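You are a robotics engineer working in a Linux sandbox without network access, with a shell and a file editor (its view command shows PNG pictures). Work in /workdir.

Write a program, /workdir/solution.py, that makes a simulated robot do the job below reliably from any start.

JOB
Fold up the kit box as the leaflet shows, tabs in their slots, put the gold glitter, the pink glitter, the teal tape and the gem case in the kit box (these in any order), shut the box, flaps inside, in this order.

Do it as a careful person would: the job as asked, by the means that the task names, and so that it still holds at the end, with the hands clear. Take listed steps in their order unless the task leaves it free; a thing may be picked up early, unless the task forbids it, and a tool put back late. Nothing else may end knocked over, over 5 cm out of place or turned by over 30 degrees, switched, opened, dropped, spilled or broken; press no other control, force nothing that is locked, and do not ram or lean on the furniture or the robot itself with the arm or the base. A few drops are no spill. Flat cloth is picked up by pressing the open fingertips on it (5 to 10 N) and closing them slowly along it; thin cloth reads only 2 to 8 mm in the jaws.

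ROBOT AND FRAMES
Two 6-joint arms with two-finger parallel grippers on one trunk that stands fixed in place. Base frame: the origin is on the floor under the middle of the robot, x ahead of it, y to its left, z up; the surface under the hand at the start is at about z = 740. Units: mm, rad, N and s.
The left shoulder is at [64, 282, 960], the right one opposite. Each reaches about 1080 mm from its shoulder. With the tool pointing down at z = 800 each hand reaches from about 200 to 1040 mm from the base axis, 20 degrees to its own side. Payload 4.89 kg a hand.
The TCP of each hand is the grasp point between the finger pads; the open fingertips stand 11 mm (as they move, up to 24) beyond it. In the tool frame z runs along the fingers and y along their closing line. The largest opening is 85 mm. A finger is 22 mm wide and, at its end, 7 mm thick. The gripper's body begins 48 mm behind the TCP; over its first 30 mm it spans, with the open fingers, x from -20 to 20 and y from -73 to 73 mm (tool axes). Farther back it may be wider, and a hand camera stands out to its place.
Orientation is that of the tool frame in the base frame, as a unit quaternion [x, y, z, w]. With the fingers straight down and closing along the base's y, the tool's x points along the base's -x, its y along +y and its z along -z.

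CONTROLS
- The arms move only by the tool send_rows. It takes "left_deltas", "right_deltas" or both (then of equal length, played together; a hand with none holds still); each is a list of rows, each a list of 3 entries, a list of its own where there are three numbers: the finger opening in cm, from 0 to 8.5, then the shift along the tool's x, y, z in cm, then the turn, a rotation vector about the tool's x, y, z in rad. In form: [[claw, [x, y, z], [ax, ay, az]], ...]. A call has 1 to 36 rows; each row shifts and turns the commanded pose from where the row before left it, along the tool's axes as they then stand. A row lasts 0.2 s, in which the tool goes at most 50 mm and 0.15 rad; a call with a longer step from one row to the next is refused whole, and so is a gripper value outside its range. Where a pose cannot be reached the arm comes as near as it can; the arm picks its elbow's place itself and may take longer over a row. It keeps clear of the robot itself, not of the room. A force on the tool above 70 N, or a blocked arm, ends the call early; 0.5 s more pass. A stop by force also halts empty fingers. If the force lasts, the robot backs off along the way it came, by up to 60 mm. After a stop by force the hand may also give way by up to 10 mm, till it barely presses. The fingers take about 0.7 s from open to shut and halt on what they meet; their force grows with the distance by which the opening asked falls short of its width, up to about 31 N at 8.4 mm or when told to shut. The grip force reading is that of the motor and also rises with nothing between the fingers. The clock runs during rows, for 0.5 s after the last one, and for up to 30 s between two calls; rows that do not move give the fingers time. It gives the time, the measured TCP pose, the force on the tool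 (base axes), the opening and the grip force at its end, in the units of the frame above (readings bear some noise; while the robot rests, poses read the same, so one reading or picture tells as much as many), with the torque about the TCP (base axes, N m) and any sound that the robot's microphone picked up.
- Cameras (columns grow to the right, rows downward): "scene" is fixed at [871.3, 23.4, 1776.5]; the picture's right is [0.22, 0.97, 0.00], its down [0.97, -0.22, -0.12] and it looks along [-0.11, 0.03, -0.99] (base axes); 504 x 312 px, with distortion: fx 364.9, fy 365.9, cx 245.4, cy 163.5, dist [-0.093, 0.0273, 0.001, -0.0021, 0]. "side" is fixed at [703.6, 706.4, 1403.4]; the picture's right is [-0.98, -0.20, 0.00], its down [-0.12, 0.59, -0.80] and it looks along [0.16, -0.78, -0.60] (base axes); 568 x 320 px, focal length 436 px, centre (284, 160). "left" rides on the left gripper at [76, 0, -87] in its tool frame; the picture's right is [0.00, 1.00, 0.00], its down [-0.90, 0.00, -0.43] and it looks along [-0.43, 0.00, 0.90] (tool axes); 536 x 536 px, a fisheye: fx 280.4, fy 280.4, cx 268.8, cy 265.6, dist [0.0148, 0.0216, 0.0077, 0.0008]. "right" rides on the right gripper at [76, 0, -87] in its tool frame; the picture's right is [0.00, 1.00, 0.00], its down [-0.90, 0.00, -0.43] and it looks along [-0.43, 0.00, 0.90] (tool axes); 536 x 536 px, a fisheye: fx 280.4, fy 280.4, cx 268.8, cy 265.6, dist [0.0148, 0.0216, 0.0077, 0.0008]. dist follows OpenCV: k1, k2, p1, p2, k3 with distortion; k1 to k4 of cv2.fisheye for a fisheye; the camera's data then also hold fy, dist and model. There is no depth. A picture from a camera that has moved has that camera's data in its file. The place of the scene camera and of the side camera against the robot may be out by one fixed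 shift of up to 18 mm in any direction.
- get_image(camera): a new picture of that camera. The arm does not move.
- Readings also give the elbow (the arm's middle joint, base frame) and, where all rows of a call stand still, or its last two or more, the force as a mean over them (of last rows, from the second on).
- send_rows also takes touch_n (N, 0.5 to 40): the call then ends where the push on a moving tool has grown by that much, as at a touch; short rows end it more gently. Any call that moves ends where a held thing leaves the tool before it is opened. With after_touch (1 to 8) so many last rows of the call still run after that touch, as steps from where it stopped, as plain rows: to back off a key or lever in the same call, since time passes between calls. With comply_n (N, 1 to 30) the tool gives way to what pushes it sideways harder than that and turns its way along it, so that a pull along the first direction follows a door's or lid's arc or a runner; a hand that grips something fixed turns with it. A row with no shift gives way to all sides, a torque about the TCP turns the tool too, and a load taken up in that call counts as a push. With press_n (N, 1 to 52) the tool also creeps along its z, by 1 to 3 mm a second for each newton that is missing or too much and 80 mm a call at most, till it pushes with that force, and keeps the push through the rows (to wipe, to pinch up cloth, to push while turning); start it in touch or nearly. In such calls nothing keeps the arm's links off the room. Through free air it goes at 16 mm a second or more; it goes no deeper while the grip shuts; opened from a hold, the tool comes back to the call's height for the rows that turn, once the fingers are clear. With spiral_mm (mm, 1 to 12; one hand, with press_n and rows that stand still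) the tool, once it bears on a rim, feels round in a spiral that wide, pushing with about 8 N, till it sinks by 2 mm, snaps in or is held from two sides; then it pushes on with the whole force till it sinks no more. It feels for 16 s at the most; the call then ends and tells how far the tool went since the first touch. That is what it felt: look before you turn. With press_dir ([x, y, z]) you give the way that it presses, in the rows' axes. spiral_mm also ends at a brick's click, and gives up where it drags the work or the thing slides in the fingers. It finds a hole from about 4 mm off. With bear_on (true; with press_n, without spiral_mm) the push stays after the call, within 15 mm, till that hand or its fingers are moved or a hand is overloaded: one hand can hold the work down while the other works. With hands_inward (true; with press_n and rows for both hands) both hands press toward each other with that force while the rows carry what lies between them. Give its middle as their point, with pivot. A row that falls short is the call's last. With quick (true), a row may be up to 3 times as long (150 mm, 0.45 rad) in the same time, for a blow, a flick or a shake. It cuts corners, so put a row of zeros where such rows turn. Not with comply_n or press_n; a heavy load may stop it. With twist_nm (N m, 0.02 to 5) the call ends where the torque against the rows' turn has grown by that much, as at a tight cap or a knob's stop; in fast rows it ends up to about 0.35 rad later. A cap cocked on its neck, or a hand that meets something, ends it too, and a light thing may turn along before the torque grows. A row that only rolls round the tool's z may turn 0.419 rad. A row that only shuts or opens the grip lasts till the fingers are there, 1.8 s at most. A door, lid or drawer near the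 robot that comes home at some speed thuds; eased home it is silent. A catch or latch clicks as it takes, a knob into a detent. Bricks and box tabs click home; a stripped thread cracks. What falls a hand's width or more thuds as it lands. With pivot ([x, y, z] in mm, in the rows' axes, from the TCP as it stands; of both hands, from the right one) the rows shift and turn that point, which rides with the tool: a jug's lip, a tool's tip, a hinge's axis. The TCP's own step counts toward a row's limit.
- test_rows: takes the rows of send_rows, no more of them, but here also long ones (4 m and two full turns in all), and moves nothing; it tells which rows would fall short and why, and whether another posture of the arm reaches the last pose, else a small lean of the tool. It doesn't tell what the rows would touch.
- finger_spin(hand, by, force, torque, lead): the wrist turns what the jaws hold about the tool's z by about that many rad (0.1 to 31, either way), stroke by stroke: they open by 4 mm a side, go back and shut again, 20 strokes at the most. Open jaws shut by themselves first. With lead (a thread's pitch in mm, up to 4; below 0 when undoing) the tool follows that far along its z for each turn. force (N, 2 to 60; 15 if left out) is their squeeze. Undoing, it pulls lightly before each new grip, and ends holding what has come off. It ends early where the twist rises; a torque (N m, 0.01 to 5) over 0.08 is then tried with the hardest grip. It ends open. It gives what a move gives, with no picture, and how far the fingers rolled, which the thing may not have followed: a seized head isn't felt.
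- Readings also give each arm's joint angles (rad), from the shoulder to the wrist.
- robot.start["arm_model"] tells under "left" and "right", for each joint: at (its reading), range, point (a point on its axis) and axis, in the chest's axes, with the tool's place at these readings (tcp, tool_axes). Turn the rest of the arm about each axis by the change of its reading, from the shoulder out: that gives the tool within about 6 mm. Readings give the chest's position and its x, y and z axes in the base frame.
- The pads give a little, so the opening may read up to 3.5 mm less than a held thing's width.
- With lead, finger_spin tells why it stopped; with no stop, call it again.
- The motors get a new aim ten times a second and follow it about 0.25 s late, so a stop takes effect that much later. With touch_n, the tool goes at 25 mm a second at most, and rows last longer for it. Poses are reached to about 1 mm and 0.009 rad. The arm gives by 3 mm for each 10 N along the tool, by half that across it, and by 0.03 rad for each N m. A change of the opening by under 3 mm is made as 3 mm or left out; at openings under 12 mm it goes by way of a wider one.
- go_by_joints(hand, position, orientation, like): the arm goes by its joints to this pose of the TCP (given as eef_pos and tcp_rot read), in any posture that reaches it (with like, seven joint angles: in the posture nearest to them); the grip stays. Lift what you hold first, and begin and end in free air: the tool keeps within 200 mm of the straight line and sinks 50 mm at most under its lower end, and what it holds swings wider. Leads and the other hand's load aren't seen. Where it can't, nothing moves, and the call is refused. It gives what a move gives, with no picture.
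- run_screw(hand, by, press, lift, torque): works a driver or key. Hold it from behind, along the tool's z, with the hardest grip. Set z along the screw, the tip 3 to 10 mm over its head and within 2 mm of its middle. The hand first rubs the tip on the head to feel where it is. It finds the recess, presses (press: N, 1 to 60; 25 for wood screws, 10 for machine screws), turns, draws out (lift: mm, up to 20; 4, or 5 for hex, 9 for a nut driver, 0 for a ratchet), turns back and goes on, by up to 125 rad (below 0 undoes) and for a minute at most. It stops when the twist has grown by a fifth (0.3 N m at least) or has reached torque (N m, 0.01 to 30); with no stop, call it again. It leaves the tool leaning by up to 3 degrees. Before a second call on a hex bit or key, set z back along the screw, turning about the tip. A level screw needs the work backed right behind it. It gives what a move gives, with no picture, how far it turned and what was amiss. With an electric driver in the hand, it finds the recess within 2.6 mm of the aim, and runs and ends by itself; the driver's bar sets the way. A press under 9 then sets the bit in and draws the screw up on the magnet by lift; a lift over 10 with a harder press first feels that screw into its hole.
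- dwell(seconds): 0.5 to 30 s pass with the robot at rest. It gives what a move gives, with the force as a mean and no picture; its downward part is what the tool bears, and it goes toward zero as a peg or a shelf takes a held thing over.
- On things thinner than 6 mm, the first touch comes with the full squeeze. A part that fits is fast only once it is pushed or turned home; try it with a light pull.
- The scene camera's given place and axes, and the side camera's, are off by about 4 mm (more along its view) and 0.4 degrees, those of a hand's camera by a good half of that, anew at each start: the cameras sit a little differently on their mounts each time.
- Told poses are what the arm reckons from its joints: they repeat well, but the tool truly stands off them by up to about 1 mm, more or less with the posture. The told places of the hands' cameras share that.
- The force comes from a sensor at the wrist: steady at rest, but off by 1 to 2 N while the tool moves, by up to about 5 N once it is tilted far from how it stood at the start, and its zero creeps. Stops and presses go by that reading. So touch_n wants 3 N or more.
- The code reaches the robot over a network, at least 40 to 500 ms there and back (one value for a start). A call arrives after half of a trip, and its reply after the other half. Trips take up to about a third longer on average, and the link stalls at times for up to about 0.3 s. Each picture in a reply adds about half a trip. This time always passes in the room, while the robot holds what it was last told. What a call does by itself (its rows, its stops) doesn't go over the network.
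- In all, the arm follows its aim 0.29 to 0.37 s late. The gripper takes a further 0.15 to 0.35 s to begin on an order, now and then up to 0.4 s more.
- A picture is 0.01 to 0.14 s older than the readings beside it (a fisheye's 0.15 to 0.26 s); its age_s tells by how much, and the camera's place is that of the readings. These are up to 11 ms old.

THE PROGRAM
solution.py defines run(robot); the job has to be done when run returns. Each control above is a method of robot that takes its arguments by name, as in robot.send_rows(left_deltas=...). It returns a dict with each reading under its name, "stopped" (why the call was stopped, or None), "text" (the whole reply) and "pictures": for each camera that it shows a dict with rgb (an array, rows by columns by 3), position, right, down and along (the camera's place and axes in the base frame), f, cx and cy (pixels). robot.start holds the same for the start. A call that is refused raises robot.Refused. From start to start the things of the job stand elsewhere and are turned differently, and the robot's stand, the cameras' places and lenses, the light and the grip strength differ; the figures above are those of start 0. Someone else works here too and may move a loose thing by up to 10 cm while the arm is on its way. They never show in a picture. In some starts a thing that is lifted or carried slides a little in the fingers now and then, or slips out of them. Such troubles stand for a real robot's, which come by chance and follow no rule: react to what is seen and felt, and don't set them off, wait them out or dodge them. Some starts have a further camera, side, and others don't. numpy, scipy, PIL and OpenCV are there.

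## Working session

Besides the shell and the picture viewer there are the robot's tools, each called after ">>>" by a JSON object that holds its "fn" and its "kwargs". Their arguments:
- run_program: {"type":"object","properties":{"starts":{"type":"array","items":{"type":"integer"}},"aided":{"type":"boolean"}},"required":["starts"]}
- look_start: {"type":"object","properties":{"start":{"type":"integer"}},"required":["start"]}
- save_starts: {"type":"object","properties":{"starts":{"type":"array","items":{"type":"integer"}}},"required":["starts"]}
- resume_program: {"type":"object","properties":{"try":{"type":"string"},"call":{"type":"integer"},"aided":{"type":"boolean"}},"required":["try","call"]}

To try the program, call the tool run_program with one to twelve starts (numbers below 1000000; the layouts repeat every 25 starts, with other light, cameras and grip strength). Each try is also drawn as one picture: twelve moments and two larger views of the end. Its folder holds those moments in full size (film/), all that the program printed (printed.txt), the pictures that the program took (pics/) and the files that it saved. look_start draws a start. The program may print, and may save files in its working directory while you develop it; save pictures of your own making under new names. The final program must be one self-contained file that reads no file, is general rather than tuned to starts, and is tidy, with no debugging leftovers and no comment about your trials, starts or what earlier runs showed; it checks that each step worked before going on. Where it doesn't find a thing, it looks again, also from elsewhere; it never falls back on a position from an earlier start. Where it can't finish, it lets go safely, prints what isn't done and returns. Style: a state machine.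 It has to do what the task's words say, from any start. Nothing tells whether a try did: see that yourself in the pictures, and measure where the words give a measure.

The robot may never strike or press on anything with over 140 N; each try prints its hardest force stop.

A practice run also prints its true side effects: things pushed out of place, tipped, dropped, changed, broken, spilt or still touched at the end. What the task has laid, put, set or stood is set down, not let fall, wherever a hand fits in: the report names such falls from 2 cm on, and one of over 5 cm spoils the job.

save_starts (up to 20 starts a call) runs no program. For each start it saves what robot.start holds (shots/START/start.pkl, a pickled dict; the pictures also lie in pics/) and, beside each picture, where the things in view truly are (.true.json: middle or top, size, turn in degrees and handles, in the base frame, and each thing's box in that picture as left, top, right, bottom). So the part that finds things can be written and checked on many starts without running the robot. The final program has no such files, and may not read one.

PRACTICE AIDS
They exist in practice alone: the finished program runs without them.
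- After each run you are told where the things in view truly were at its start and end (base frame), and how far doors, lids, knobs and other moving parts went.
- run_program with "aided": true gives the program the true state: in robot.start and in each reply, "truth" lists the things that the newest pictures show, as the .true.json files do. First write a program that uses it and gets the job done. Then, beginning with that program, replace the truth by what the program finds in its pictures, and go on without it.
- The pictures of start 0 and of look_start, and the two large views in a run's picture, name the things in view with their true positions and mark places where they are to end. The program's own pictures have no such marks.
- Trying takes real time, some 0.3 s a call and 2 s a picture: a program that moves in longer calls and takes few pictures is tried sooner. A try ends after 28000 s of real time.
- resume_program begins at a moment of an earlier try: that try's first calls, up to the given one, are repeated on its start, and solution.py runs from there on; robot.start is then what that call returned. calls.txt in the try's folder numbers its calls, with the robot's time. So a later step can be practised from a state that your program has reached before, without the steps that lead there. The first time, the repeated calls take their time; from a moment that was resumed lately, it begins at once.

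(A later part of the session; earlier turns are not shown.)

```bash
cd /workdir/src; cat e_job.py
```

```text
# ----------------------------------------------------------------------------------------- the job

class Job:
    """The states of the job. Each does one step and returns the name of the next state."""

    def __init__(self, robot):
        self.robot = robot
        self.arms = Arms(robot)
        self.eyes = Eyes()
        self.box = self.front = self.rear = self.work_x = self.roomy_x = self.board = None
        self.folds = dict.fromkeys(PANELS, 0.0)
        self.packed = []

    # -- looking

    def park_pose(self, hand):
        return BASE.tool([self.work_x - 90, 340 * HANDS[hand], 200])

    def look(self, **expected):
        """Takes both hands over the box and finds it and its folds again."""
        arms = self.arms
        flat_lid = self.folds["back wall"] < 15
        middle = self.box.to_base([0, 45 if flat_lid else 20, 0])
        height = 165 if flat_lid else 215
        poses = {}
        for hand, side in HANDS.items():
            views = (BASE.tool([middle[0] - 10 - back, middle[1] + side * (110 + back / 2), height])
                     for back in range(0, 400, 10))
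            poses[hand] = [next(view for view in views if arms.reaches(hand, view))]
        arms.move(poses, rest=2)
        arms.settle(*HANDS)
        self.pictures = [arms.picture(hand) for hand in HANDS]
        self.box, self.folds = self.eyes.find_box(self.pictures, self.box, self.folds)

    def tip(self, hand):
        return self.box.from_base(self.arms.tip(hand))

    def push(self, hand):
        return self.arms.force(hand) @ self.box.axes

    # -- holding and moving the box

    def pin(self, hand, x, y, force, lean, other):
        """One hand presses the card on the table while the other goes to the pose `other`."""
        camera = EY if hand == self.rear else -EY
        contact = 3 + FINGER * sin(lean)
        worker = self.front if hand == self.rear else self.rear
        self.arms.move({hand: [self.box.tool([x, y, 70], camera, lean)], worker: [other]})
        self.arms.lower({hand: [self.box.tool([x, y, contact + 3], camera, lean)]})
        self.arms.press(force, hand)

    def pinch_pose(self, box, height=25, width=0):
        return box.tool([0, -63, height])._replace(width=width)

    def pinch_front_wall(self, other):
        arms = self.arms
        arms.move({self.front: [self.pinch_pose(self.box, 70, 34)], self.rear: [other]})
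        arms.lower({self.front: [self.pinch_pose(self.box, 25, 34)]})
        arms.grip(0, self.front)
        if not 6 < arms.opening(self.front) < 13:
            raise Trouble("the front wall is not between the fingers")

    def carry(self, goal):
        """Slides the box by its pinched front wall."""
        path = [self.pinch_pose(step, 25.5) for step in self.box.steps_to(goal)]
        self.arms.move({self.front: path + [self.pinch_pose(goal)]}, speed=70, carrying=True)
        self.box = goal

    def release_front_wall(self):
        self.arms.grip(34, self.front)
        self.arms.rise(80, self.front)

    def work_place(self, x=None):
        """Where both hands reach all of the box: lengthwise across the robot's front."""
        side = self.box.side
        return Frame(x or self.work_x, -105 * side, 90 * side, side)

    # -- folding

    def edge_pose(self, hinge, outward, camera, radius, height):
        """The flat side of the shut fingers stands `radius` outside the crease."""
        return self.box.tool(np.array([*hinge, height]) + outward * (radius + FINGER + 1), camera)

    def lift_edge(self, hand, hinge, outward, length, camera, top):
        """Breaks a crease by pushing on the panel's edge and taking it up by friction.
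        The box's frame is moved to where the edge was felt."""
        arms = self.arms

        def at(radius, height):
            return self.edge_pose(hinge, outward, camera, radius, height)

        arms.move({hand: [at(length + 9, 70)]})
        arms.lower({hand: [at(length + 9, 6)]})
        arms.settle(hand)
        free = self.push(hand)
        on_table = arms.move({hand: [at(length + 9, -4)]}, speed=8, rest=0, touch_n=3)
        level = self.tip(hand)[2] - 0.6 if on_table else 0.2
        radius = length - 4
        arms.move({hand: [at(length + 9, level), at(radius, level)]}, speed=25)
        for _ in range(6):
            load = (self.push(hand) - free) @ outward
            if load > 15.5:
                break
            radius -= min(5, (17 - load) / 1.7)
            arms.move({hand: [at(radius, level)]}, speed=25)
        else:
            raise Trouble("the panel's edge was not felt")
        felt = (self.tip(hand)[:2] - hinge) @ outward[:2] - FINGER - 1
        arc = [at(radius - length * (1 - cos(angle)) - 2.5 * min(1, angle / 25),
                  level + 0.6 + (length - (length - radius) / 4) * sin(angle))
               for angle in np.linspace(0, top, 7)[1:]]
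        arms.move({hand: arc}, speed=25)
        lifted = (self.push(hand) - free) @ outward > 4
        arms.move({hand: [at(length + 9, length * sin(top)), at(length + 9, level + 2)]}, speed=100)
        if not lifted:
            raise Trouble("the panel slid off the fingers")
        self.box = self.box.moved(*(outward[:2] * (felt - length)))

    def fold_panel(self, hand, name, along, length, camera, bend, seconds):
        """Lifts a panel and bends it past upright, so that it springs back to where it belongs."""
        arms, outward = self.arms, PANELS[name].outward
        hinge = np.array(PANELS[name].hinge) + np.abs(outward[1::-1]) * along
        if self.folds[name] < 12:
            self.lift_edge(hand, hinge, outward, length, camera, 32)
        else:
            arms.move({hand: [self.edge_pose(hinge, outward, camera, length + 9, 70)]})
            arms.lower({hand: [self.edge_pose(hinge, outward, camera, length + 9, 3)]})

        def at(angle):
            if angle < 90:
                overlap = np.interp(angle, [11, 45, 90], [length * sin(11) - 1, 10, 10.5])
                radius = length * cos(angle) - np.interp(angle, [30, 60], [4, 0])
                height = length * sin(angle) - overlap
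            else:
                radius = (length - 12) * cos(angle)
                height = 1.5 + (length - 12) * sin(angle) - 1.5 * cos(angle)
            return self.edge_pose(hinge, outward, camera, radius + 1.5 * sin(angle) - 1, height)

        arms.move({hand: [at(a) for a in np.linspace(11, bend, int(bend / 9) + 1)]}, speed=45)
        arms.wait(seconds)
        arms.move({hand: [at(a) for a in np.linspace(bend, 70, 6)[1:]]}, speed=100, rest=0)
        arms.move({hand: [arms.shifted(hand, self.box.axes @ (15 * outward + 60 * EZ))]})

    def ear_pose(self, end, row, angle, lean, gap=0.0, height=18):
        """The shut fingers stand against the outside of an ear; row is -1 in front, 1 at the back."""
        along = np.array([-end * sin(angle), row * cos(angle), 0])
        normal = np.array([end * cos(angle), row * sin(angle), 0])
        corner = np.clip(3 * normal, -1, 1) * [FINGER, 8, 0]
        tip = [end * 86.5, row * 63.2, height] + 42 * along + (1.5 + gap) * normal + corner
        return self.box.tool(tip, lean=lean, toward=row * EY)

    def fold_ear(self, hand, end, row, bend, lean):
        arms = self.arms
        arms.move({hand: [self.ear_pose(end, row, 0, lean, 26, 75)]})
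        arms.lower({hand: [self.ear_pose(end, row, 0, lean, 26)]})
        arms.move({hand: [self.ear_pose(end, row, a, lean) for a in np.linspace(0, bend, 16)]},
                  speed=50)
        arms.wait(8)
        arms.move({hand: [self.ear_pose(end, row, a, lean) for a in np.linspace(bend, 65, 6)[1:]]},
                  speed=100, rest=0)
        arms.rise(80, hand)

    def unfolded(self, kind, least):
        return [end for end in (NEAR, FAR) if self.folds[paired(kind, end)] < least]

    # -- the states

    def survey(self):
        """Finds the flat blank and the things, and chooses where to work."""
        arms = self.arms
        arms.move({hand: [BASE.tool([560, 330 * side, 260], width=85)]
                   for hand, side in HANDS.items()}, rest=2)
        pictures = [arms.picture(camera) for camera in ("scene", *HANDS)]
        box = self.eyes.search_blank(pictures)
        spots = [self.eyes.find_thing(pictures, name) for name in THINGS]
        if box is None or any(spot is None for spot in spots):
            raise Trouble("the blank and the four things are not all in sight")
        side = 1 if sin(box.heading) > 0 else -1
        self.box = Frame(box.x, box.y, box.heading, side)
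        self.front, self.rear = ("right", "left") if side == 1 else ("left", "right")
        places = np.array([spot.place for spot in spots])
        self.board = (places.mean(0), np.linalg.svd(places - places.mean(0))[2][0])
        self.work_x = min(745, places[:, 0].min() - 205)
        self.roomy_x = min(820, places[:, 0].min() - 178)
        self.look()
        return "lay_blank"

    def lay_blank(self):
        """Both hands take the blank lightly between its ends and slide it to the work place.
        For the near side that place is farther off, so that there is table under the fingers."""
        arms = self.arms
        goal = self.work_place(self.roomy_x if NEAR in self.unfolded("side", 70) else self.work_x)
        ends = {self.front: (-170.5 - 7, -1), self.rear: (282 + 7, 1)}
        level = {}

        def at(box, hand, gap, height):
            y, outward = ends[hand]
            pose = box.tool([0, y + outward * gap, height])
            return pose

        arms.move({hand: [at(self.box, hand, 10, 70)] for hand in ends})
        arms.lower({hand: [at(self.box, hand, 10, 6)] for hand in ends})
        arms.settle(*ends)
        for hand in ends:
            on_table = arms.move({hand: [at(self.box, hand, 10, -3)]}, speed=8, rest=0, touch_n=3)
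            level[hand] = self.tip(hand)[2] if on_table else 0.3
        arms.move({hand: [at(self.box, hand, 10, level[hand]), at(self.box, hand, -2, level[hand])]
                   for hand in ends}, speed=25)
        arms.move({hand: [at(step, hand, -2, level[hand]) for step in self.box.steps_to(goal)]
                   for hand in ends}, speed=60)
        arms.move({hand: [at(goal, hand, 8, level[hand] + 1), at(goal, hand, 8, 70)] for hand in ends},
                  speed=100)
        self.box = goal
        self.look()
        return "fold_sides"

    def fold_sides(self):
        for end in self.unfolded("side", 70)[:1]:
            name = paired("side", end)
            self.pin(self.rear, -18 * end, 15, 40, 30, self.box.tool([100 * end, -60, 110]))
            self.fold_panel(self.front, name, -5, 50, -EX, 152, 14)
            self.arms.rise(100, self.rear)
            self.folds[name] = 83
            self.look()
        return "lay_blank" if self.unfolded("side", 70) else "fold_front_ears"

    def fold_front_ears(self):
        ends = self.unfolded("front ear", 70)
        self.pin(self.rear, 0, 45, 25, 30, self.ear_pose(ends[0], -1, 0, 0, 26, 90))
        for end in ends:
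            self.fold_ear(self.front, end, -1, 150, 0)
            self.folds[paired("front ear", end)] = 86
        self.arms.rise(100, self.rear)
        self.look()
        return "fold_front_ears" if self.unfolded("front ear", 70) else "fold_front_wall"

    def fold_front_wall(self):
        """Raises the front wall against the ears, rolls the inner wall over them and presses
        its tabs into the slots."""
        arms, front, rear = self.arms, self.front, self.rear
        self.pin(rear, 0, 45, 25, 30, self.box.tool([0, -190, 90], -EY))
        if self.folds["front wall"] < 15:
            self.lift_edge(front, (0, -120), -EY, 50.5, -EY, 50)
            self.box = self.box.moved(dy=-1)
            sweep = [(-66.5 - radius * cos(angle), min(72, radius * sin(angle) - 12))
                     for angle, radius in zip(range(10, 90, 10), (99, 96, 94, 93, 92, 92, 92, 92))]
            arms.move({front: [self.box.tool([0, y - FINGER, z], -EY)
                               for y, z in sweep + [(-52.5, 72)]]}, speed=45)
            arms.move({front: [self.box.tool([0, -155, 72], -EY)]}, speed=100, rest=0)

        def astride(y, height, width):
            """y: the inner face of the finger that leads into the box."""
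            return self.box.tool([52, y - width / 2, height], width=width)

        arms.move({front: [astride(-150, 72, 44)]})
        arms.move({front: [astride(-70, 76, 44)]}, speed=60, rest=0)
        arms.move({front: [astride(*step) for step in ((-50, 74, 44), (-38, 66, 44), (-32, 55, 44))]},
                  speed=40)
        for step in (-34, 42, 38), (-38, 30, 32), (-44, 20, 25), (-50, 14, 19), (-57, 13, 12):
            arms.move({front: [astride(*step)]}, speed=25, rest=2)
        arms.grip(0, front)
        if not 6 < arms.opening(front) < 13:
            raise Trouble("the doubled front wall is not between the fingers")

        wall = self.tip(front)[1]

        def over_ridge(y, height):
            return self.box.tool([-62 + FINGER * cos(40), y, height + FINGER * sin(40)], -EX, 40)

        arms.rise(95, rear)
        arms.move({rear: [over_ridge(30, 85), over_ridge(wall + 1.5, 72)]})
        arms.lower({rear: [over_ridge(wall + 1.5, 62)]})
        arms.clicks = 0
        for _ in range(4):
            arms.press(42, rear)
            arms.move({front: [arms.shifted(front, self.box.axes @ [0, -3, 0])]}, speed=15)
            arms.grip(13, front)
            arms.wait(0.5)
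            if arms.clicks >= 2:
                break
            arms.press(12, rear)
            arms.grip(0, front)
        arms.rise(110, rear)
        if arms.clicks < 2:
            raise Trouble("the tabs did not click into their slots")
        self.release_front_wall()
        for name in ("front wall", "wall top", "inner wall", *(
                paired(kind, end) for kind in ("side", "front ear") for end in (NEAR, FAR))):
            self.folds[name] = 90
        self.look()
        return "fold_back_ears"

    def fold_back_ears(self):
        self.pinch_front_wall(self.box.tool([60, 170, 110]))
        self.carry(self.work_place())
        for end in self.unfolded("back ear", 78)[::-1]:
            self.fold_ear(self.rear, end, 1, 155, 15)
            self.folds[paired("back ear", end)] = 90
        self.release_front_wall()
        self.look()
        return "fold_back_ears" if self.unfolded("back ear", 78) else "fold_wings"

    def fold_wings(self):
        """The wings are set a little past upright, so that they find their own way into the box."""
        for end in self.unfolded("wing", 80)[-1:]:
            name = paired("wing", end)
            if end == NEAR:
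                self.pinch_front_wall(self.box.tool([0, 235, 130]))
                self.carry(self.work_place(self.roomy_x))
                self.release_front_wall()
            self.pin(self.front, 0, 160, 40, 20, self.box.tool([130 * end, 235, 110]))
            self.fold_panel(self.rear, name, 198, 43.5, -EX, 160, 10)
            self.arms.rise(110, self.front)
            self.folds[name] = 94
            self.look()
        return "fold_wings" if self.unfolded("wing", 80) else "fold_flap"

    def fold_flap(self):
        """The flap is creased only lightly: its spring is what keeps the lid shut."""
        self.pin(self.front, 0, 160, 40, 20, self.box.tool([0, 303, 100], EY))
        self.fold_panel(self.rear, "flap", 0, 42.4, EY, 115, 0.5)
        self.arms.rise(110, self.front)
        self.folds["flap"] = 60
        self.look()
        return "fold_flap" if self.folds["flap"] < 40 else "raise_back_wall"

    def raise_back_wall(self):
        """Raises the back wall against its ears, then turns the open lid out of the arms' way."""
        arms, rear = self.arms, self.rear

        def by_wing(angle, width=0, above=0):
            tip = [-81, 66.5 + 125 * cos(angle) - (17 + above) * sin(angle),
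                   1.5 + 125 * sin(angle) + (17 + above) * cos(angle)]
            return self.box.tool(tip, EY, 20 - angle)._replace(width=width)

        def behind_lid(angle):
            return self.box.tool([0, 77.5 + 174.5 * cos(angle), max(3, 174 * sin(angle) - 22)], EY)

        self.pinch_front_wall(self.box.tool([-40, 220, 150], EY))
        self.carry(self.work_place())
        if self.folds["back wall"] < 12:
            arms.move({rear: [by_wing(0, 30, 45)]})
            arms.lower({rear: [by_wing(0, 30)]})
            arms.grip(0, rear)
            if arms.opening(rear) < 1:
                raise Trouble("the wing is not between the fingers")
            arms.move({rear: [by_wing(a) for a in (10, 20, 30, 40, 30, 20)]}, speed=60)
            arms.grip(30, rear)
        arms.rise(140, rear)
        arms.move({rear: [self.box.tool([0, 280, 140], EY), self.box.tool([0, 280, 50], EY)]})
        arms.lower({rear: [self.box.tool([0, 280, 12], EY)]})
        arms.move({rear: [behind_lid(a) for a in np.linspace(12, 93, 10)]}, speed=60)
        arms.wait(3)
        arms.move({rear: [behind_lid(a) for a in np.linspace(85, 35, 6)]
                   + [self.box.tool([0, 270, 130], EY)]}, speed=100, rest=0)
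        arms.move({rear: [self.park_pose(rear)]})
        self.folds["back wall"] = 50
        self.carry(Frame(self.work_x, 0, 180, self.box.side))
        self.release_front_wall()
        self.arms.rise(215, self.front)
        self.look()
        return "pack" if self.folds["back wall"] > 30 else "raise_back_wall"

    def choose_grasp(self, thing, spot):
        """The hand, the least lean and the side to lean to with which the thing can be reached."""
        middle, along = self.board
        across = np.array([-along[1], along[0]])
        on_board = abs((spot.place - middle) @ across) < 30 and abs((spot.place - middle) @ along) < 170
        support = BOARD if on_board else 0.0
        closing, span, depth = along, thing.length, thing.width
        if thing.length != thing.width:
            closing = np.array([cos(spot.heading), sin(spot.heading)])
            if abs(closing @ along) < cos(45):
                closing, span, depth = np.array([-closing[1], closing[0]]), depth, span
        back = np.array([closing[1], -closing[0], 0]) * (-1 if closing[1] > 0 else 1)
        for lean in range(10, 56, 2):
            height = 2 + FINGER * sin(lean)
            beyond = (14 - height) * sin(lean) / cos(lean)
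            pose = BASE.tool(np.array([*spot.place, support + height]) - beyond * back, back, lean,
                             width=span)
            hand = min(HANDS, key=lambda h: self.arms.stretch(h, pose))
            if self.arms.stretch(hand, pose) < self.arms.MAX_STRETCH - 8:
                return Grasp(hand, pose, lean, depth / 2, (depth / 2 - beyond, -height))
        raise Trouble("a thing lies out of reach")

    def place_pose(self, thing, grasp, above):
        """The hand stands more upright in the box than at the grasp, so the thing comes down on its
        far edge and then tips flat."""
        if thing.place[0] == 0:
            back = EY
        else:
            back = EX * np.sign(self.box.axes[1, 0]) * HANDS[grasp.hand]
        lean = max(0, grasp.lean - 28)
        tilt, (ahead, up) = grasp.lean - lean, grasp.edge
        ahead, up = ahead * cos(tilt) + up * sin(tilt), up * cos(tilt) - ahead * sin(tilt)
        tip = np.array([*thing.place, 3 - up + above]) - (grasp.radius - ahead) * back
        return self.box.tool(tip, back, lean, width=grasp.pose.width)

    def pack(self):
        """Puts the next thing in the box."""
        arms = self.arms
        name = next(name for name in THINGS if name not in self.packed)
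        thing = THINGS[name]
        spot = self.eyes.find_thing([arms.picture("scene")] + self.pictures, name)

        def backed(grasp, distance, width):
            pose = grasp.pose
            return Pose(pose.position - pose.rotation.apply(EZ) * distance / cos(grasp.lean),
                        pose.rotation, width)

        grasp = self.choose_grasp(thing, spot)
        hand = grasp.hand
        other = next(h for h in HANDS if h != hand)
        arms.move({hand: [backed(grasp, 130, 70), backed(grasp, 70, 70)],
                   other: [self.park_pose(other)]}, rest=2)
        spot = self.eyes.find_thing([arms.picture(hand)], name)
        grasp = self.choose_grasp(thing, spot)._replace(hand=hand)
        span = grasp.pose.width
        arms.move({hand: [backed(grasp, 35, span + 18)]})
        arms.settle(hand)
        arms.lower({hand: [backed(grasp, 0, span + 18)]})
        arms.grip(span - 9, hand)
        if abs(arms.opening(hand) - span) > 5:
            raise Trouble(f"the {name} is not between the fingers")

        def placing(above):
            return self.place_pose(thing, grasp, above)._replace(width=span - 9)

        arms.move({hand: [backed(grasp, 60, span - 9), placing(66)]}, speed=120, carrying=True)
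        arms.move({hand: [placing(-4)]}, touch_n=4, carrying=True, rest=0)
        arms.grip(span + 8, hand)
        arms.rise(215, hand)
        self.packed.append(name)
        self.look()
        return "pack" if len(self.packed) < len(THINGS) else "shut_lid"

    def shut_lid(self):
        """The rear hand brings the lid down, the front hand pushes the flap in behind the wall."""
        arms, front, rear = self.arms, self.front, self.rear
        self.pinch_front_wall(self.park_pose(rear))
        self.carry(self.work_place())
        self.release_front_wall()
        box, wide = self.box, 80

        def corner_at(y, z, lean=15):
            """The leading corners of the front hand's fingers are at (y, z)."""
            return box.tool([0, y - FINGER * cos(lean), z - FINGER * sin(lean)], -EY, lean, width=40)

        def finger_at(y, z):
            """The rear hand's leading fingertip is at (y, z)."""
            reach = wide / 2 + 7
            return box.tool([0, y + reach * cos(42), z - reach * sin(42)], -EX, 42, EY, wide)

        def on_back(angle):
            return finger_at(66.5 + 155 * cos(angle) + 1.5 * sin(angle),
                             1.5 + 155 * sin(angle) - 1.5 * cos(angle))

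        def on_lid(angle, radius):
            return finger_at(66.5 - radius * sin(angle) + 1.5 * cos(angle),
                             51.5 + radius * cos(angle) + 1.5 * sin(angle))

        def clamp(angle):
            """One finger is on the lid, the other behind the back wall."""
            lean = np.degrees(np.arccos((1.8 * cos(angle) - 10.5 * sin(angle) - 1.5) / wide)) - angle
            return box.tool([0, 68.3 - wide / 2 * cos(lean), 41 + wide / 2 * sin(lean)],
                            -EX, lean, EY, wide)

        arms.move({front: [corner_at(-70, 100, 45), corner_at(-47.4, 74, 45)],
                   rear: [finger_at(250, 150), on_back(30)]})
        arms.settle(front, rear)
        arms.press(12, front)
        arms.move({rear: [on_back(a) for a in (45, 60, 75, 88)]
                   + [on_lid(10, 100), on_lid(25, 95), on_lid(40, 90), clamp(54)]}, speed=55)
        arms.move({front: [arms.shifted(front, 9 * EZ)]})
        arms.move({front: [arms.shifted(front, box.axes @ [0, -60, 5])]})
        arms.settle(front)
        arms.move({rear: [clamp(62)]}, speed=30)
        arms.move({front: [corner_at(-105, 105), corner_at(-78, 112)]})
        arms.move({front: [corner_at(y, z) for y, z in ((-68, 96), (-62, 88), (-56, 83), (-48, 80))]},
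                  speed=30)
        arms.move({rear: [clamp(66), clamp(70), clamp(76)],
                   front: [corner_at(-48, 73), corner_at(-48, 67), corner_at(-52, 62)]}, speed=20)
        arms.move({front: [corner_at(-90, 70)]}, speed=50)
        arms.move({rear: [clamp(82), clamp(91)]}, speed=20)
        arms.wait(15)
        arms.move({rear: [arms.shifted(rear, box.axes @ [0, 10, 70])]}, speed=80)
        self.folds.update({"back wall": 88, "lid": 92, "flap": 88})
        self.look()
        return "done"


Grasp = namedtuple("Grasp", "hand pose lean radius edge")


def run(robot):
    job = Job(robot)
    state = "survey"
    while state != "done":
        state = getattr(job, state)()
```

```bash
cd /workdir; cat dev/last.sh dev/cam.py dev/layouts.py; ls runs/034_start1 runs/034_start1/pics | head -60; cat runs/034_start1/log.txt | cut -c1-200 | head -150
```

```text
#!/bin/bash
# last.sh [grep -v pattern] [run prefix]
cd /workdir; date; d=$(ls -d runs/${2}* | tail -1); echo $d; cat $d/log.txt | sed 's/^\([0-9]*\) [a-z_<>]*\//\1 /' | grep -Ev "${1:-^$}" | cut -c1-170
import numpy as np, cv2, json
from PIL import Image
def load(path):
    c=json.load(open(path[:-4]+'.json')); c={k:(np.array(v) if isinstance(v,list) else v) for k,v in c.items()}
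    c['rgb']=np.array(Image.open(path).convert('RGB')); return c
def project(c,P):
    d=np.asarray(P,float)-c['position']; x,y,z=d@c['right'],d@c['down'],d@c['along']
    if c.get('model')=='fisheye':
        r=np.hypot(x,y)+1e-9; t=np.arctan2(r,z); k=c['dist']; t2=t*t
        s=t*(1+t2*(k[0]+t2*(k[1]+t2*(k[2]+t2*k[3]))))/r; u,v=x*s,y*s
    else:
        z=np.maximum(z,1e-3); u,v=x/z,y/z
        if 'dist' in c:
            k1,k2,p1,p2,k3=c['dist']; r2=u*u+v*v; g=1+r2*(k1+r2*(k2+r2*k3))
            u,v=u*g+2*p1*u*v+p2*(r2+2*u*u),v*g+p1*(r2+2*v*v)+2*p2*u*v
    return np.stack([c['cx']+c['f']*u,c['cy']+c.get('fy',c['f'])*v],-1)
def rect(c,cen,yaw,xr,yr,z,s):
    a=np.radians(yaw); X,Y=np.meshgrid(np.arange(xr[0],xr[1],1/s),np.arange(yr[0],yr[1],1/s),indexing='ij')
    P=np.stack([cen[0]+X*np.cos(a)-Y*np.sin(a),cen[1]+X*np.sin(a)+Y*np.cos(a),np.full(X.shape,z)],-1)
    uv=project(c,P).astype(np.float32); return cv2.remap(c['rgb'],uv[...,0],uv[...,1],cv2.INTER_CUBIC)
import sys; sys.path.insert(0,'dev')
from cam import *
from PIL import ImageDraw
def truth(n):
    T={}
    for c in('scene','side','left','right'):
        try:
            for t in json.load(open(f'shots/{n}/pics/000_{c}.true.json'))['things']: T.setdefault(t['name'],t)
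        except FileNotFoundError: pass
    return T
if __name__=='__main__':
    s=.3; tiles=[]
    for n in range(25):
        c=load(f'shots/{n}/pics/000_scene.png'); im=rect(c,(0,0),0,(480,1150),(-620,440),740,s).copy()
        P=lambda x,y:(int((y+620)*s),int((x-480)*s))
        for y in(420,-420): cv2.circle(im,P(60,y),int(915*s),(0,0,255),1)
        cv2.line(im,P(600,-620),P(600,440),(255,0,0),1); cv2.line(im,P(480,0),P(1150,0),(255,0,0),1)
        cv2.putText(im,str(n),(3,18),0,.6,(0,255,0),2); tiles.append(im)
        T=truth(n); b=T['kit box']; o=[]
        for k in('gold glitter','teal tape','pink glitter','gem case'):
            x,y,_=T[k]['centre']; o.append(f"({x:.0f},{y:.0f}) {min(np.hypot(x-60,y-420),np.hypot(x-60,y+420)):.0f}")
        print(n,b['centre'][:2],b['yaw'],*o,T['gem case']['yaw'])
    tiles+=[tiles[0]*0]*3
    Image.fromarray(np.vstack([np.hstack(tiles[i:i+4]) for i in range(0,28,4)])).save('v/a.png')
runs/034_start1:
calls.txt
film
film.png
log.txt
looks.jsonl
pics
printed.txt
solution.py
states.jsonl

runs/034_start1/pics:
024_left.json
024_left.png
025_right.json
025_right.png
049_left.json
049_left.png
050_right.json
050_right.png
062_left.json
062_left.png
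063_right.json
063_right.png
085_left.json
085_left.png
086_right.json
086_right.png
109_left.json
109_left.png
110_right.json
110_right.png
150_left.json
150_left.png
151_right.json
151_right.png
174_left.json
174_left.png
175_right.json
175_right.png
194_left.json
194_left.png
195_right.json
195_right.png
222_left.json
222_left.png
223_right.json
223_right.png
241_left.json
241_left.png
242_right.json
242_right.png
266_left.json
266_left.png
267_right.json
267_right.png
268_scene.json
268_scene.png
270_left.json
270_left.png
17 <lambda>/look:330 F(-10,-65,165.7) L(-10,154,164.9) |0,0,0
== fold_sides after call 19 t=28
20 fold_sides/pin:348 F(-99,-60,110.8) L(17,15,70.4)f(2,-1,0) |0,0,0
21 pin/lower:195 L(18,15,11.4)f(2,-2,-0) |0,0,0
22 pin/press:210 L(18,15,6.7)f(-10,3,37) |0,-1,0
23 fold_panel/lift_edge:392 F(-157,-6,71.3) L(18,15,6.7)f(-11,3,41) |0,-1,0
24 lift_edge/lower:195 F(-156,-5,6.9) L(18,15,6.7)f(-10,3,41) |1,-1,0
25 fold_panel/lift_edge:396 F(-157,-5,-0.2) L(19,15,6.7)f(-10,2,41) |1,-1,0 TOUCH
26 fold_panel/lift_edge:399 F(-146,-6,-0.2)f(-6,-2,4) L(19,15,6.7)f(-9,2,40) |1,-1,0
27 fold_panel/lift_edge:405 F(-144,-5,-0.0)f(-18,-2,6) L(21,15,6.7)f(-1,2,39) |3,-1,0
28 fold_panel/lift_edge:412 F(-135,-6,25.8)f(-19,-2,6) L(23,15,6.6)f(4,0,40) |5,-1,0 nS=31
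29 fold_panel/lift_edge:414 F(-157,-4,1.0) L(23,14,6.7)f(3,0,41) |5,-1,0 nS=10
30 fold_sides/fold_panel:439 F(-67,-5,24.7)f(-10,-1,10) L(19,14,6.7)f(4,0,40) |1,-1,0 nFE=-18 nS=143 nBE=-18
31 fold_sides/fold_panel:440 F(-65,-5,23.1)f(-6,-1,7) L(19,14,6.7)f(5,0,39) |1,-1,0 nFE=-28 nS=146 nBE=-28
32 fold_sides/fold_panel:441 F(-116,-5,36.6) L(19,14,6.7)f(4,0,40) |1,-1,0 nFE=-13 nS=87 nBE=-13
33 fold_sides/fold_panel:442 F(-131,-6,96.0) L(19,14,6.7)f(4,0,40) |1,-1,0
34 fold_sides/rise:217 L(15,13,76.0) |1,0,0
35 fold_sides/look:330 F(-11,-65,165.5) L(-10,155,165.9) |1,0,0
== lay_blank after call 37 t=81
38 lay_blank:501 F(-0,-188,69.2) L(0,299,70.9) |0,0,0
39 lay_blank/lower:195 F(-0,-187,5.9) L(0,299,7.2) |0,0,0
40 lay_blank:505 F(-0,-187,-0.4) |0,0,0 TOUCH
41 lay_blank:505 L(0,299,-0.8) |0,0,0 TOUCH
42 lay_blank:507 F(-0,-176,-0.1)f(-0,-4,-0) L(-0,288,-1.0)f(1,3,1) |0,1,0
43 lay_blank:509 F(-52,-177,-0.2)f(-0,-4,-1) L(-52,287,-0.7)f(-0,4,-0) |-52,0,0
44 lay_blank:511 F(-52,-186,70.8) L(-52,296,70.6) |-52,0,0
45 lay_blank/look:330 F(-10,-64,165.5) L(-9,155,165.7) |-0,1,0
== fold_sides after call 47 t=98
48 fold_sides/pin:348 F(100,-59,111.0) L(-17,15,70.9)f(2,-1,-0) |0,0,0
49 pin/lower:195 L(-17,15,12.7) |0,0,0
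50 pin/press:210 L(-17,15,6.8)f(-7,3,38) |0,0,0
51 fold_panel/lift_edge:392 F(157,-5,71.3) L(-17,15,6.7)f(-6,3,39) |0,0,0
52 lift_edge/lower:195 F(158,-5,6.9) L(-17,15,6.7)f(-5,3,39) |0,0,0
53 fold_panel/lift_edge:396 F(158,-5,-0.2) L(-17,15,6.7)f(-5,3,39) |0,0,0 TOUCH
54 fold_panel/lift_edge:399 F(147,-6,-0.1)f(10,0,1) L(-16,15,6.8)f(-5,3,40) |0,0,0
55 fold_panel/lift_edge:405 F(147,-6,1.3)f(20,1,0) L(-17,14,6.7)f(-6,3,40) |-0,-1,0
56 fold_panel/lift_edge:412 F(137,-7,30.9)f(16,-1,7) L(-17,14,6.7)f(-7,3,40) |-0,-1,0 fS=39
57 fold_panel/lift_edge:414 F(158,-5,0.7) L(-17,14,6.7)f(-6,2,39) |-0,-1,0 fS=15
58 fold_sides/fold_panel:439 F(68,-6,25.8)f(8,-1,7) L(-16,14,6.7)f(-6,3,39) |1,-1,0 fBE=-14 fFE=-14 fS=142
59 fold_sides/fold_panel:440 F(67,-6,24.7)f(6,-2,6) L(-16,14,6.6)f(-5,2,39) |1,-1,0 fBE=-24 fFE=-24 fS=145
60 fold_sides/fold_panel:441 F(116,-6,36.3) L(-16,14,6.6)f(-6,2,40) |1,-1,0 fBE=-10 fFE=-10 fS=86
61 fold_sides/fold_panel:442 F(132,-6,96.8) L(-16,14,6.6)f(-5,2,39) |1,-1,0
62 fold_sides/rise:217 L(-16,13,80.2)f(2,-1,0) |1,-1,0
63 fold_sides/look:330 F(-8,-66,165.9) L(-10,155,164.7) |1,-1,0
== fold_front_ears after call 65 t=150
66 fold_front_ears/pin:348 F(-125,-105,90.2) L(-0,45,70.3) |0,0,0
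67 pin/lower:195 L(-1,45,11.5)f(2,-1,1) |0,0,0
68 pin/press:210 L(-0,45,6.9)f(-5,1,26) |0,0,0
69 fold_front_ears/fold_ear:454 F(-126,-105,75.6) L(-0,45,6.9)f(-5,1,26) |0,0,0
70 fold_ear/lower:195 F(-126,-105,18.5) L(0,45,7.0)f(-5,1,26) |1,0,0
71 fold_front_ears/fold_ear:456 F(-53,-36,17.9) L(0,45,7.0)f(-4,1,26) |1,0,0 nFE=147
72 fold_front_ears/fold_ear:458 F(-53,-36,18.0) L(1,45,7.0)f(-3,1,26) |1,0,0
73 fold_front_ears/fold_ear:459 F(-60,-91,18.1) L(1,45,7.0)f(-3,1,25) |1,0,0 nFE=87 nS=84
74 fold_ear/rise:217 F(-60,-91,80.1) L(1,45,7.0)f(-2,1,26) |1,0,0
75 fold_front_ears/fold_ear:454 F(124,-106,75.6) L(1,45,7.0)f(-3,0,25) |1,0,0
76 fold_ear/lower:195 F(125,-106,18.5) L(1,45,7.0)f(-2,0,25) |1,0,0
77 fold_front_ears/fold_ear:456 F(53,-36,18.2) L(1,45,6.9)f(-2,0,26) |2,0,0 fFE=144
78 fold_front_ears/fold_ear:458 F(53,-36,18.2) L(1,45,6.9)f(-1,0,25) |2,0,0
79 fold_front_ears/fold_ear:459 F(59,-91,18.6) L(1,45,6.9)f(-1,1,25) |2,0,0 fFE=85 fS=83
80 fold_ear/rise:217 F(59,-91,79.4) L(1,45,6.9)f(-1,0,26) |2,0,0
81 fold_front_ears/rise:217 L(0,44,87.3)f(2,-1,-0) |2,0,0
82 fold_front_ears/look:330 F(-11,-66,165.4) L(-10,156,164.6) |2,0,0
== fold_front_wall after call 84 t=208
85 fold_front_wall/pin:348 F(-0,-190,90.0) L(1,45,69.8)f(2,-0,0) |0,0,0
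86 pin/lower:195 L(-0,46,10.9) |0,0,0
87 pin/press:210 L(0,46,6.8)f(-4,2,24) |0,0,0
88 fold_front_wall/lift_edge:392 F(-1,-191,70.4) L(0,46,6.8)f(-4,2,24) |0,-1,0
89 lift_edge/lower:195 F(-1,-192,6.4) L(1,46,6.8)f(-3,2,24) |0,-1,0
90 fold_front_wall/lift_edge:396 F(-1,-191,-0.2) L(1,46,6.8)f(-2,2,24) |0,-1,0 TOUCH
91 fold_front_wall/lift_edge:399 F(-0,-183,-0.3)f(-0,-10,1) L(1,46,6.8)f(-2,2,24) |0,0,0
92 fold_front_wall/lift_edge:405 F(0,-181,-0.0)f(-0,-16,0) L(2,47,6.9)f(-2,5,24) |1,1,0
93 fold_front_wall/lift_edge:412 F(1,-158,40.7)f(-0,-9,7) L(2,49,6.6)f(-0,7,23) |2,3,0 WT=13 IW=46
94 fold_front_wall/lift_edge:414 F(-1,-192,0.8) L(2,48,6.7)f(1,6,25) |2,2,0 WT=0 IW=19
95 fold_front_wall:547 F(-0,-64,73.2)f(1,-2,3) L(2,48,6.7)f(1,6,25) |2,1,0 FW=70 WT=14 IW=68
96 fold_front_wall:549 F(-0,-156,72.0) L(2,48,6.7)f(1,6,25) |2,1,0 FW=32 WT=1 IW=34
97 fold_front_wall:555 F(52,-172,71.4)w43.5 L(2,47,6.8)f(2,5,25) |2,1,0
98 fold_front_wall:556 F(51,-93,75.9)f(-0,-2,1)w43.2 L(2,47,6.8)f(2,4,25) |2,1,0 FW=71 WT=8 IW=56
99 fold_front_wall:557 F(51,-53,56.9)f(0,-1,4)w46.4 L(2,47,6.8)f(1,4,25) |2,1,0 FW=91 WT=13 IW=73 nFE=91 fFE=91
100 fold_front_wall:560 F(51,-52,43.9)f(0,-0,4)w42.0 L(2,47,6.8)f(2,4,25) |2,1,0 FW=86 IW=101
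101 fold_front_wall:560 F(51,-52,34.6)f(-2,3,10)w37.1 L(2,47,6.8)f(3,4,25) |2,1,0 FW=90 IW=122
102 fold_front_wall:560 F(51,-52,30.3)f(-3,7,18)w36.5 L(2,47,6.8)f(3,3,24) |2,1,0 WT=22 fS=86
103 fold_front_wall:560 F(51,-53,22.8)f(-3,12,14)w36.5 L(2,46,6.9)f(3,2,24) |2,0,0 WT=38
104 fold_front_wall:560 F(51,-57,18.2)f(-2,-6,2)w27.3 L(3,45,6.9)f(1,0,25) |2,-1,1 WT=42 nS=88 STOP stopped in row 3 (left hand): the held thing left the tool; the comman
105 fold_front_wall:560 F(52,-62,15.8)f(-3,-1,6)w13.6 L(3,45,6.8)f(1,1,25) |2,-1,0 WT=50
106 fold_front_wall/grip:202 F(52,-64,14.6)f(1,-4,2)w9.3 L(3,45,6.8)f(1,1,26) |2,-1,0 WT=58
107 fold_front_wall/rise:217 L(0,44,81.9)f(2,-1,0) |2,0,0
108 fold_front_wall:571 F(52,-62,14.3)f(-2,-1,5)w9.3 L(-54,-62,79.5)f(-0,1,-3) |2,1,0 IW=120
109 fold_front_wall/lower:195 L(-53,-62,69.4)f(-0,1,-2) |2,1,0
110 fold_front_wall/press:210 L(-53,-63,61.2)f(-2,3,34) |2,1,0 t1 WT=61
111 fold_front_wall:576 F(53,-63,13.9)f(3,4,1)w9.3 L(-53,-64,60.7)f(-3,3,40) |3,0,0 t1 WT=64 IW=115
112 fold_front_wall/grip:202 F(53,-64,13.2)w13.3 L(-53,-65,58.8)f(-2,2,41) |3,0,0 t2 WT=88 IW=93 fS=89 heard: click, click
113 fold_front_wall:578 F(53,-63,13.1)w13.3 L(-53,-65,58.8)f(-1,2,40) |3,0,0 t2
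114 fold_front_wall/rise:217 L(-52,-62,85.0)f(-0,2,-2) |3,0,0
115 release_front_wall/grip:202 F(53,-64,14.4)w34.5 |3,0,0
116 release_front_wall/rise:217 F(52,-65,79.6)w34.5 |3,0,0
117 fold_front_wall/look:330 F(-10,-65,164.1) L(-11,155,165.1) |3,0,0
== fold_back_ears after call 119 t=281
120 fold_back_ears/pinch_front_wall:357 F(-0,-63,70.7)w33.9 L(60,171,109.6) |0,0,0
121 pinch_front_wall/lower:195 F(0,-63,25.9)w33.9 |0,0,0
122 pinch_front_wall/grip:202 F(0,-63,24.9)w9.6 |0,0,0
123 fold_back_ears/carry:366 F(-5,-64,25.1)w9.6 |-5,-1,0
124 fold_back_ears/fold_ear:454 L(125,106,75.0) |0,0,0
125 fold_ear/lower:195 L(125,106,18.0) |0,0,0
126 fold_back_ears/fold_ear:456 L(56,36,17.7) |0,0,0 fBE=151
127 fold_back_ears/fold_ear:458 F(0,-63,25.1)w9.6 L(56,35,17.9) |0,0,0
128 fold_back_ears/fold_ear:459 L(59,92,17.8) |0,0,0 fBE=90
129 fold_ear/rise:217 L(60,91,80.3) |0,0,0
130 fold_back_ears/fold_ear:454 L(-125,105,74.2) |-1,-0,0
131 fold_ear/lower:195 L(-125,105,17.3) |0,0,0
132 fold_back_ears/fold_ear:456 L(-56,33,17.7) |-1,-0,0 nBE=152
133 fold_back_ears/fold_ear:458 F(-0,-63,24.9)w9.6 L(-56,33,17.7) |-1,-0,0
134 fold_back_ears/fold_ear:459 L(-60,90,17.5) |-1,-0,0 nBE=90
135 fold_ear/rise:217 L(-60,90,80.1) |-1,-0,0
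136 release_front_wall/grip:202 F(-0,-63,26.0)w33.6 |-1,-0,0 WT=85
137 release_front_wall/rise:217 F(-1,-63,79.6)w33.6 |-1,-0,0
138 fold_back_ears/look:330 F(-10,-65,165.4) L(-11,155,164.8) |-1,-0,0
== fold_wings after call 140 t=337
141 fold_wings/pin:348 F(-1,160,69.2) L(130,236,110.1) |0,0,0
142 pin/lower:195 F(-0,159,9.5) |0,0,0
143 pin/press:210 F(-0,160,5.7)f(-11,-5,40) |0,0,0
144 fold_panel/lift_edge:392 F(-0,160,5.7)f(-12,-6,42) L(146,200,71.1) |0,0,0
145 lift_edge/lower:195 F(0,160,5.7)f(-12,-6,42) L(147,199,6.0) |0,0,0
146 fold_panel/lift_edge:396 F(0,160,5.7)f(-11,-5,41) L(147,198,-1.0) |0,0,0 TOUCH
147 fold_panel/lift_edge:399 F(0,160,5.7)f(-12,-5,41) L(135,198,-0.8)f(6,1,2) |1,0,0
148 fold_panel/lift_edge:405 F(0,160,5.7)f(-13,-5,42) L(135,198,0.7)f(20,-1,0) |1,0,0
149 fold_panel/lift_edge:412 F(0,160,5.7)f(-12,-5,41) L(125,199,26.4)f(15,1,8) |1,0,0 fW=44
150 fold_panel/lift_edge:414 F(0,160,5.7)f(-11,-5,41) L(147,198,0.5) |1,0,0 fW=18
151 fold_wings/fold_panel:439 F(3,160,5.7)f(-11,-4,41) L(64,198,14.5)f(2,2,3) |4,1,0 fW=159
152 fold_wings/fold_panel:440 F(3,160,5.8)f(-10,-4,41) L(64,198,14.4)f(2,2,3) |4,1,0
153 fold_wings/fold_panel:441 F(3,160,5.8)f(-10,-4,41) L(109,198,30.7) |4,1,0 fW=95
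154 fold_wings/fold_panel:442 F(3,160,5.8)f(-10,-4,41) L(124,198,90.4) |4,1,0
155 fold_wings/rise:217 F(3,160,88.7) |4,0,0
156 fold_wings/look:330 F(-10,-64,165.7) L(-9,156,164.9) |4,0,0
== fold_wings after call 158 t=385
159 fold_wings/pinch_front_wall:357 F(0,-62,71.2)w33.9 L(0,235,130.9) |0,0,0
160 pinch_front_wall/lower:195 F(0,-63,26.4)w33.9 |0,0,0
161 pinch_front_wall/grip:202 F(0,-63,25.4)w9.6 |0,1,0 IW=96
162 fold_wings/carry:366 F(47,-63,25.2)w9.6 |48,1,0
163 release_front_wall/grip:202 F(0,-63,26.3)w33.6 |1,0,0
164 release_front_wall/rise:217 F(1,-63,80.0)w33.6 |1,0,0
165 fold_wings/pin:348 F(-1,161,69.6) L(-130,235,111.1) |1,0,0
166 pin/lower:195 F(-0,161,10.0) |1,0,0
167 pin/press:210 F(-0,161,5.4)f(-13,-5,40) |1,0,0
168 fold_panel/lift_edge:392 F(-0,161,5.4)f(-14,-6,41) L(-147,198,71.7) |1,0,0
169 lift_edge/lower:195 F(-0,161,5.4)f(-13,-6,41) L(-147,199,7.4) |1,0,0
170 fold_panel/lift_edge:396 F(-0,161,5.4)f(-13,-5,41) L(-146,198,-0.7) |1,1,0 TOUCH
171 fold_panel/lift_edge:399 F(0,161,5.4)f(-12,-5,41) L(-134,198,-0.7)f(-2,-0,3) |1,1,0
172 fold_panel/lift_edge:405 F(2,161,5.5)f(-8,-4,40) L(-132,198,-0.7)f(-11,2,5) |3,1,0
173 fold_panel/lift_edge:405 F(3,161,5.7)f(-4,-4,38) L(-131,198,-0.7)f(-17,4,8) |4,1,0
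174 fold_panel/lift_edge:412 F(5,160,5.6)f(4,-3,38) L(-122,199,20.2)f(-19,5,6) |5,0,0 nW=30
```

View /workdir/start0/pics/000_scene.png

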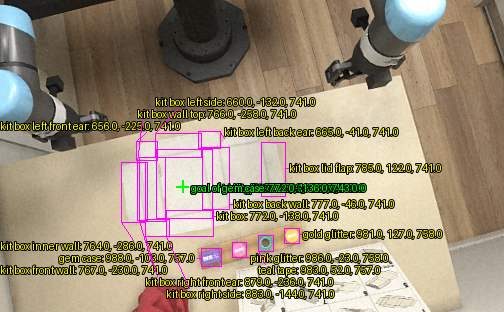

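```bash
cd /workdir; cat runs/034_start1/log.txt | sed 's/^\([0-9]*\) [a-z_<>]*\//\1 /' | cut -c1-170 | tail -n +151
```

```text
175 lift_edge:414 F(5,160,5.6)f(2,-3,40) L(-146,198,0.1) |5,0,0 nW=10
176 fold_panel:439 F(-2,160,5.6)f(3,-2,40) L(-64,198,13.8)f(-2,-2,3) |-2,-0,1 nW=158
177 fold_panel:440 F(-2,160,5.6)f(2,-2,40) L(-64,198,13.6)f(-1,-1,3) |-2,-0,1
178 fold_panel:441 F(-2,161,5.6)f(2,-3,39) L(-109,197,29.9) |-2,-0,1 nW=94
179 fold_panel:442 F(-2,161,5.6)f(2,-3,40) L(-124,197,89.9) |-2,-0,1
180 rise:217 F(-7,161,86.8) |-2,-0,1
181 look:330 F(-10,-65,165.2) L(-10,153,163.4) |-2,-0,1
== fold_flap after call 183 t=446
184 pin:348 F(0,160,69.8) L(0,304,100.1) |0,0,0
185 lower:195 F(0,160,10.0) |0,0,0
186 press:210 F(0,160,5.7)f(-12,-6,39) |0,0,0
187 lift_edge:392 F(0,160,5.7)f(-12,-6,41) L(-1,303,70.6) |0,0,0
188 lower:195 F(0,160,5.7)f(-12,-5,41) L(-0,303,6.5) |0,0,-0
189 lift_edge:396 F(0,160,5.7)f(-11,-5,41) L(-1,304,-0.8) |-0,1,-0 TOUCH
190 lift_edge:399 F(0,160,5.7)f(-11,-5,41) L(0,293,-0.8)f(-1,9,3) |1,1,-0
191 lift_edge:405 F(1,159,5.7)f(-10,-6,41) L(1,293,-0.6)f(-0,19,3) |1,0,0
192 lift_edge:412 F(1,159,5.9)f(-9,-7,40) L(1,284,24.5)f(-2,18,9) |1,-1,0 FL=37
193 lift_edge:414 F(1,159,5.9)f(-9,-7,40) L(-0,303,0.5) |1,-1,0 FL=14
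194 fold_panel:439 F(1,160,5.9)f(-9,-7,41) L(0,240,30.6)f(1,4,1) |1,0,-0 FL=113
195 fold_panel:440 F(1,160,5.9)f(-9,-7,40) L(0,240,30.6)f(2,4,1) |2,0,-0
196 fold_panel:441 F(1,160,5.9)f(-9,-7,41) L(-0,266,29.2) |2,0,-0 FL=71
197 fold_panel:442 F(2,160,5.9)f(-9,-7,40) L(0,282,89.9) |2,0,-0 FL=60
198 rise:217 F(0,161,88.3) |2,0,0
199 look:330 F(-9,-65,165.2) L(-12,155,164.7) |2,0,0
== raise_back_wall after call 201 t=483
202 pinch_front_wall:357 F(-1,-63,70.9)w33.9 L(-40,219,150.3) |0,0,0
203 lower:195 F(-0,-63,26.1)w33.9 |0,0,0
204 grip:202 F(-0,-63,25.0)w9.6 |0,0,0
205 carry:366 F(-54,-62,24.9)w9.6 |-54,1,-1
206 raise_back_wall:642 L(-81,191,65.3)w29.9 |-0,1,0
207 lower:195 L(-81,191,20.1)w29.9 |-0,1,0
208 grip:202 L(-81,190,19.4)w3.2 |-0,1,0 nW=90
209 raise_back_wall:647 L(-81,177,61.1)w2.9 |-0,1,0 WT=82
210 grip:202 L(-81,177,61.6)w29.9 |-0,1,0
211 rise:217 L(-81,177,140.0)w29.9 |-0,1,0
212 raise_back_wall:650 L(1,280,49.2) |-0,1,0 IW=99
213 lower:195 L(0,280,11.3) |-0,1,0
214 raise_back_wall:652 L(0,69,151.6) |-0,1,0 LID=20
215 raise_back_wall:653 F(-1,-63,24.8)w9.6 L(0,69,151.8) |-0,1,0
216 raise_back_wall:654 L(0,271,128.9) |-0,1,0
217 raise_back_wall:656 L(-90,445,198.3) |-0,1,0 BW=38
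218 carry:366 F(63,105,24.9)w9.6 |-1,105,-90
219 grip:202 F(0,-63,26.1)w34.8 |0,0,0
220 rise:217 F(0,-63,79.3)w34.5 |0,0,0
221 rise:217 F(0,-62,215.2)w34.5 |0,0,0
222 look:330 F(-109,31,213.7) L(110,31,214.3) |0,0,0 LID=8
== pack after call 224 t=544
226 pack:714 F(-190,-228,87.9)w69.9 L(340,91,200.5) |0,0,0
228 pack:719 F(-190,-235,49.7)w56.0 |0,0,0
229 lower:195 F(-189,-243,14.7)w56.0 |0,0,0
230 grip:202 F(-189,-243,12.1)w37.7 |0,0,0
231 pack:729 F(-1,-27,76.1)w37.7 |0,0,0 gold[-1,-26,83]t12
232 pack:730 F(-1,-26,9.8)w37.7 |0,0,0 gold[-1,-26,16]t12 TOUCH
233 grip:202 F(-1,-26,11.0)w46.4 |0,0,0 gold[-1,-25,13]t0
234 rise:217 F(-0,-26,215.3)w46.4 |0,0,0
235 look:330 F(-109,30,215.3) L(110,30,215.2) |0,0,0
== pack after call 237 t=567
239 pack:714 F(-43,-201,90.7)w70.5 L(339,91,200.4) |0,0,0
241 pack:719 F(-42,-218,52.3)w56.3 |0,0,0
242 lower:195 F(-41,-233,18.0)w56.3 |0,0,0
243 grip:202 F(-41,-235,15.4)w38.0 |0,0,0
244 pack:729 F(1,18,81.9)w38.0 |0,0,0 pink[0,21,86]t24
245 pack:730 F(0,18,15.3)w38.0 |0,0,0 pink[0,20,19]t24 TOUCH
246 grip:202 F(1,18,16.4)w46.4 |0,0,0 pink[0,25,13]t0
247 rise:217 F(0,18,215.4)w46.4 |0,0,0
248 look:330 F(-110,30,215.1) L(110,30,215.5) |0,0,0
== pack after call 250 t=589
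252 pack:714 F(-114,-217,88.3)w69.9 L(340,91,199.9) |0,0,0
254 pack:719 F(-114,-228,51.5)w60.0 |0,0,0
255 lower:195 F(-113,-238,15.8)w60.0 |0,0,0
256 grip:202 F(-113,-239,12.8)w39.7 |0,0,0
257 pack:729 F(54,3,78.4)w39.7 |0,0,0 teal[53,3,83]t16
258 pack:730 F(55,3,12.2)w39.7 |1,-0,0 teal[52,3,17]t11 TOUCH
259 grip:202 F(55,3,13.9)w49.9 |1,-0,0 teal[51,3,12]t0
260 rise:217 F(55,3,215.2)w49.9 |1,-0,0
261 look:330 F(-110,30,214.7) L(110,30,216.0) |1,-0,0
== pack after call 263 t=614
265 pack:714 F(-341,88,199.8) L(36,-196,88.7)w69.9 |0,0,0
267 pack:719 L(38,-212,52.7)w67.3 |0,0,0
268 lower:195 L(39,-227,17.9)w67.3 |0,0,0
269 grip:202 L(39,-229,14.4)w49.9 |0,0,0
270 pack:729 L(-58,2,80.2)w49.9 |0,0,0 gem [-56,2,84]t24
271 pack:730 L(-58,2,14.3)f(1,0,2)w49.9 |0,0,0 gem [-55,2,18]t24 TOUCH
272 grip:202 L(-58,2,15.9)w58.0 |0,0,0 gem [-52,2,12]t0
273 rise:217 L(-58,3,215.0)w58.0 |0,0,0
274 look:330 F(-109,31,216.6) L(110,31,215.1) |0,0,0
== shut_lid after call 276 t=638
277 pinch_front_wall:357 F(0,-63,70.9)w33.9 L(338,90,199.5) |0,0,0
278 lower:195 F(0,-63,25.4)w33.9 |0,0,0
279 grip:202 F(0,-63,24.5)w9.6 |0,0,0
280 carry:366 F(-169,-1,24.5)w9.6 |-105,0,90 gold[-1,-26,13]t0 pink[-1,25,13]t0 teal[51,3,12]t0 gem [-53,1,12]t0
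281 grip:202 F(1,-63,25.6)w34.5 |-0,1,-0 WT=78
282 rise:217 F(0,-63,80.2)w34.5 |-0,1,-0
283 shut_lid:768 F(0,-55,65.8)f(-0,-2,1)w40.3 L(0,236,45.7)f(3,-1,0)w80.0 |-0,1,-0
284 press:210 F(1,-55,61.1)f(-2,-3,14)w32.5 |-0,1,-0
285 shut_lid:772 F(2,-56,60.8)f(0,-3,12)w40.9 L(-1,38,67.7)f(2,-0,1)w80.3 |0,0,0 LID=53 BW=90
286 shut_lid:774 F(-0,-55,64.8)f(-0,-2,1)w40.0 |0,0,0
287 shut_lid:775 F(-0,-115,70.3)w40.0 |0,-1,0
288 shut_lid:777 L(-1,35,63.8)f(3,1,2)w80.3 |0,-3,0 gold[-2,-26,13]t0 pink[-1,25,13]t0 teal[50,3,12]t0 gem [-53,1,12]t0 LID=59
289 shut_lid:778 F(0,-89,109.1)w40.0 |0,-3,0
290 shut_lid:779 F(1,-59,77.5)f(-0,-3,1)w40.0 |0,-1,0 LID=65 BW=87 FL=105
291 shut_lid:781 F(0,-63,58.9)f(0,-4,-1)w40.0 L(-0,31,58.2)f(2,2,3)w81.2 |0,0,0 pink[-1,25,13]t0 gem [-53,1,12]t0 LID=75
292 shut_lid:783 F(0,-101,67.7)w40.0 |0,-2,0 FL=96
293 shut_lid:784 L(-0,28,46.9)f(1,2,2)w80.3 |0,-3,0 pink[-1,25,13]t0 gem [-53,1,12]t0 LID=91 FL=89
294 shut_lid:785 F(0,-101,67.5)w40.0 L(-0,28,46.5)w80.3 |0,-3,0
295 shut_lid:786 L(-0,38,115.6)w80.0 |0,-3,0
296 look:330 F(-10,-90,215.1) L(-11,130,214.3) |0,-3,0
== end 704.1
```

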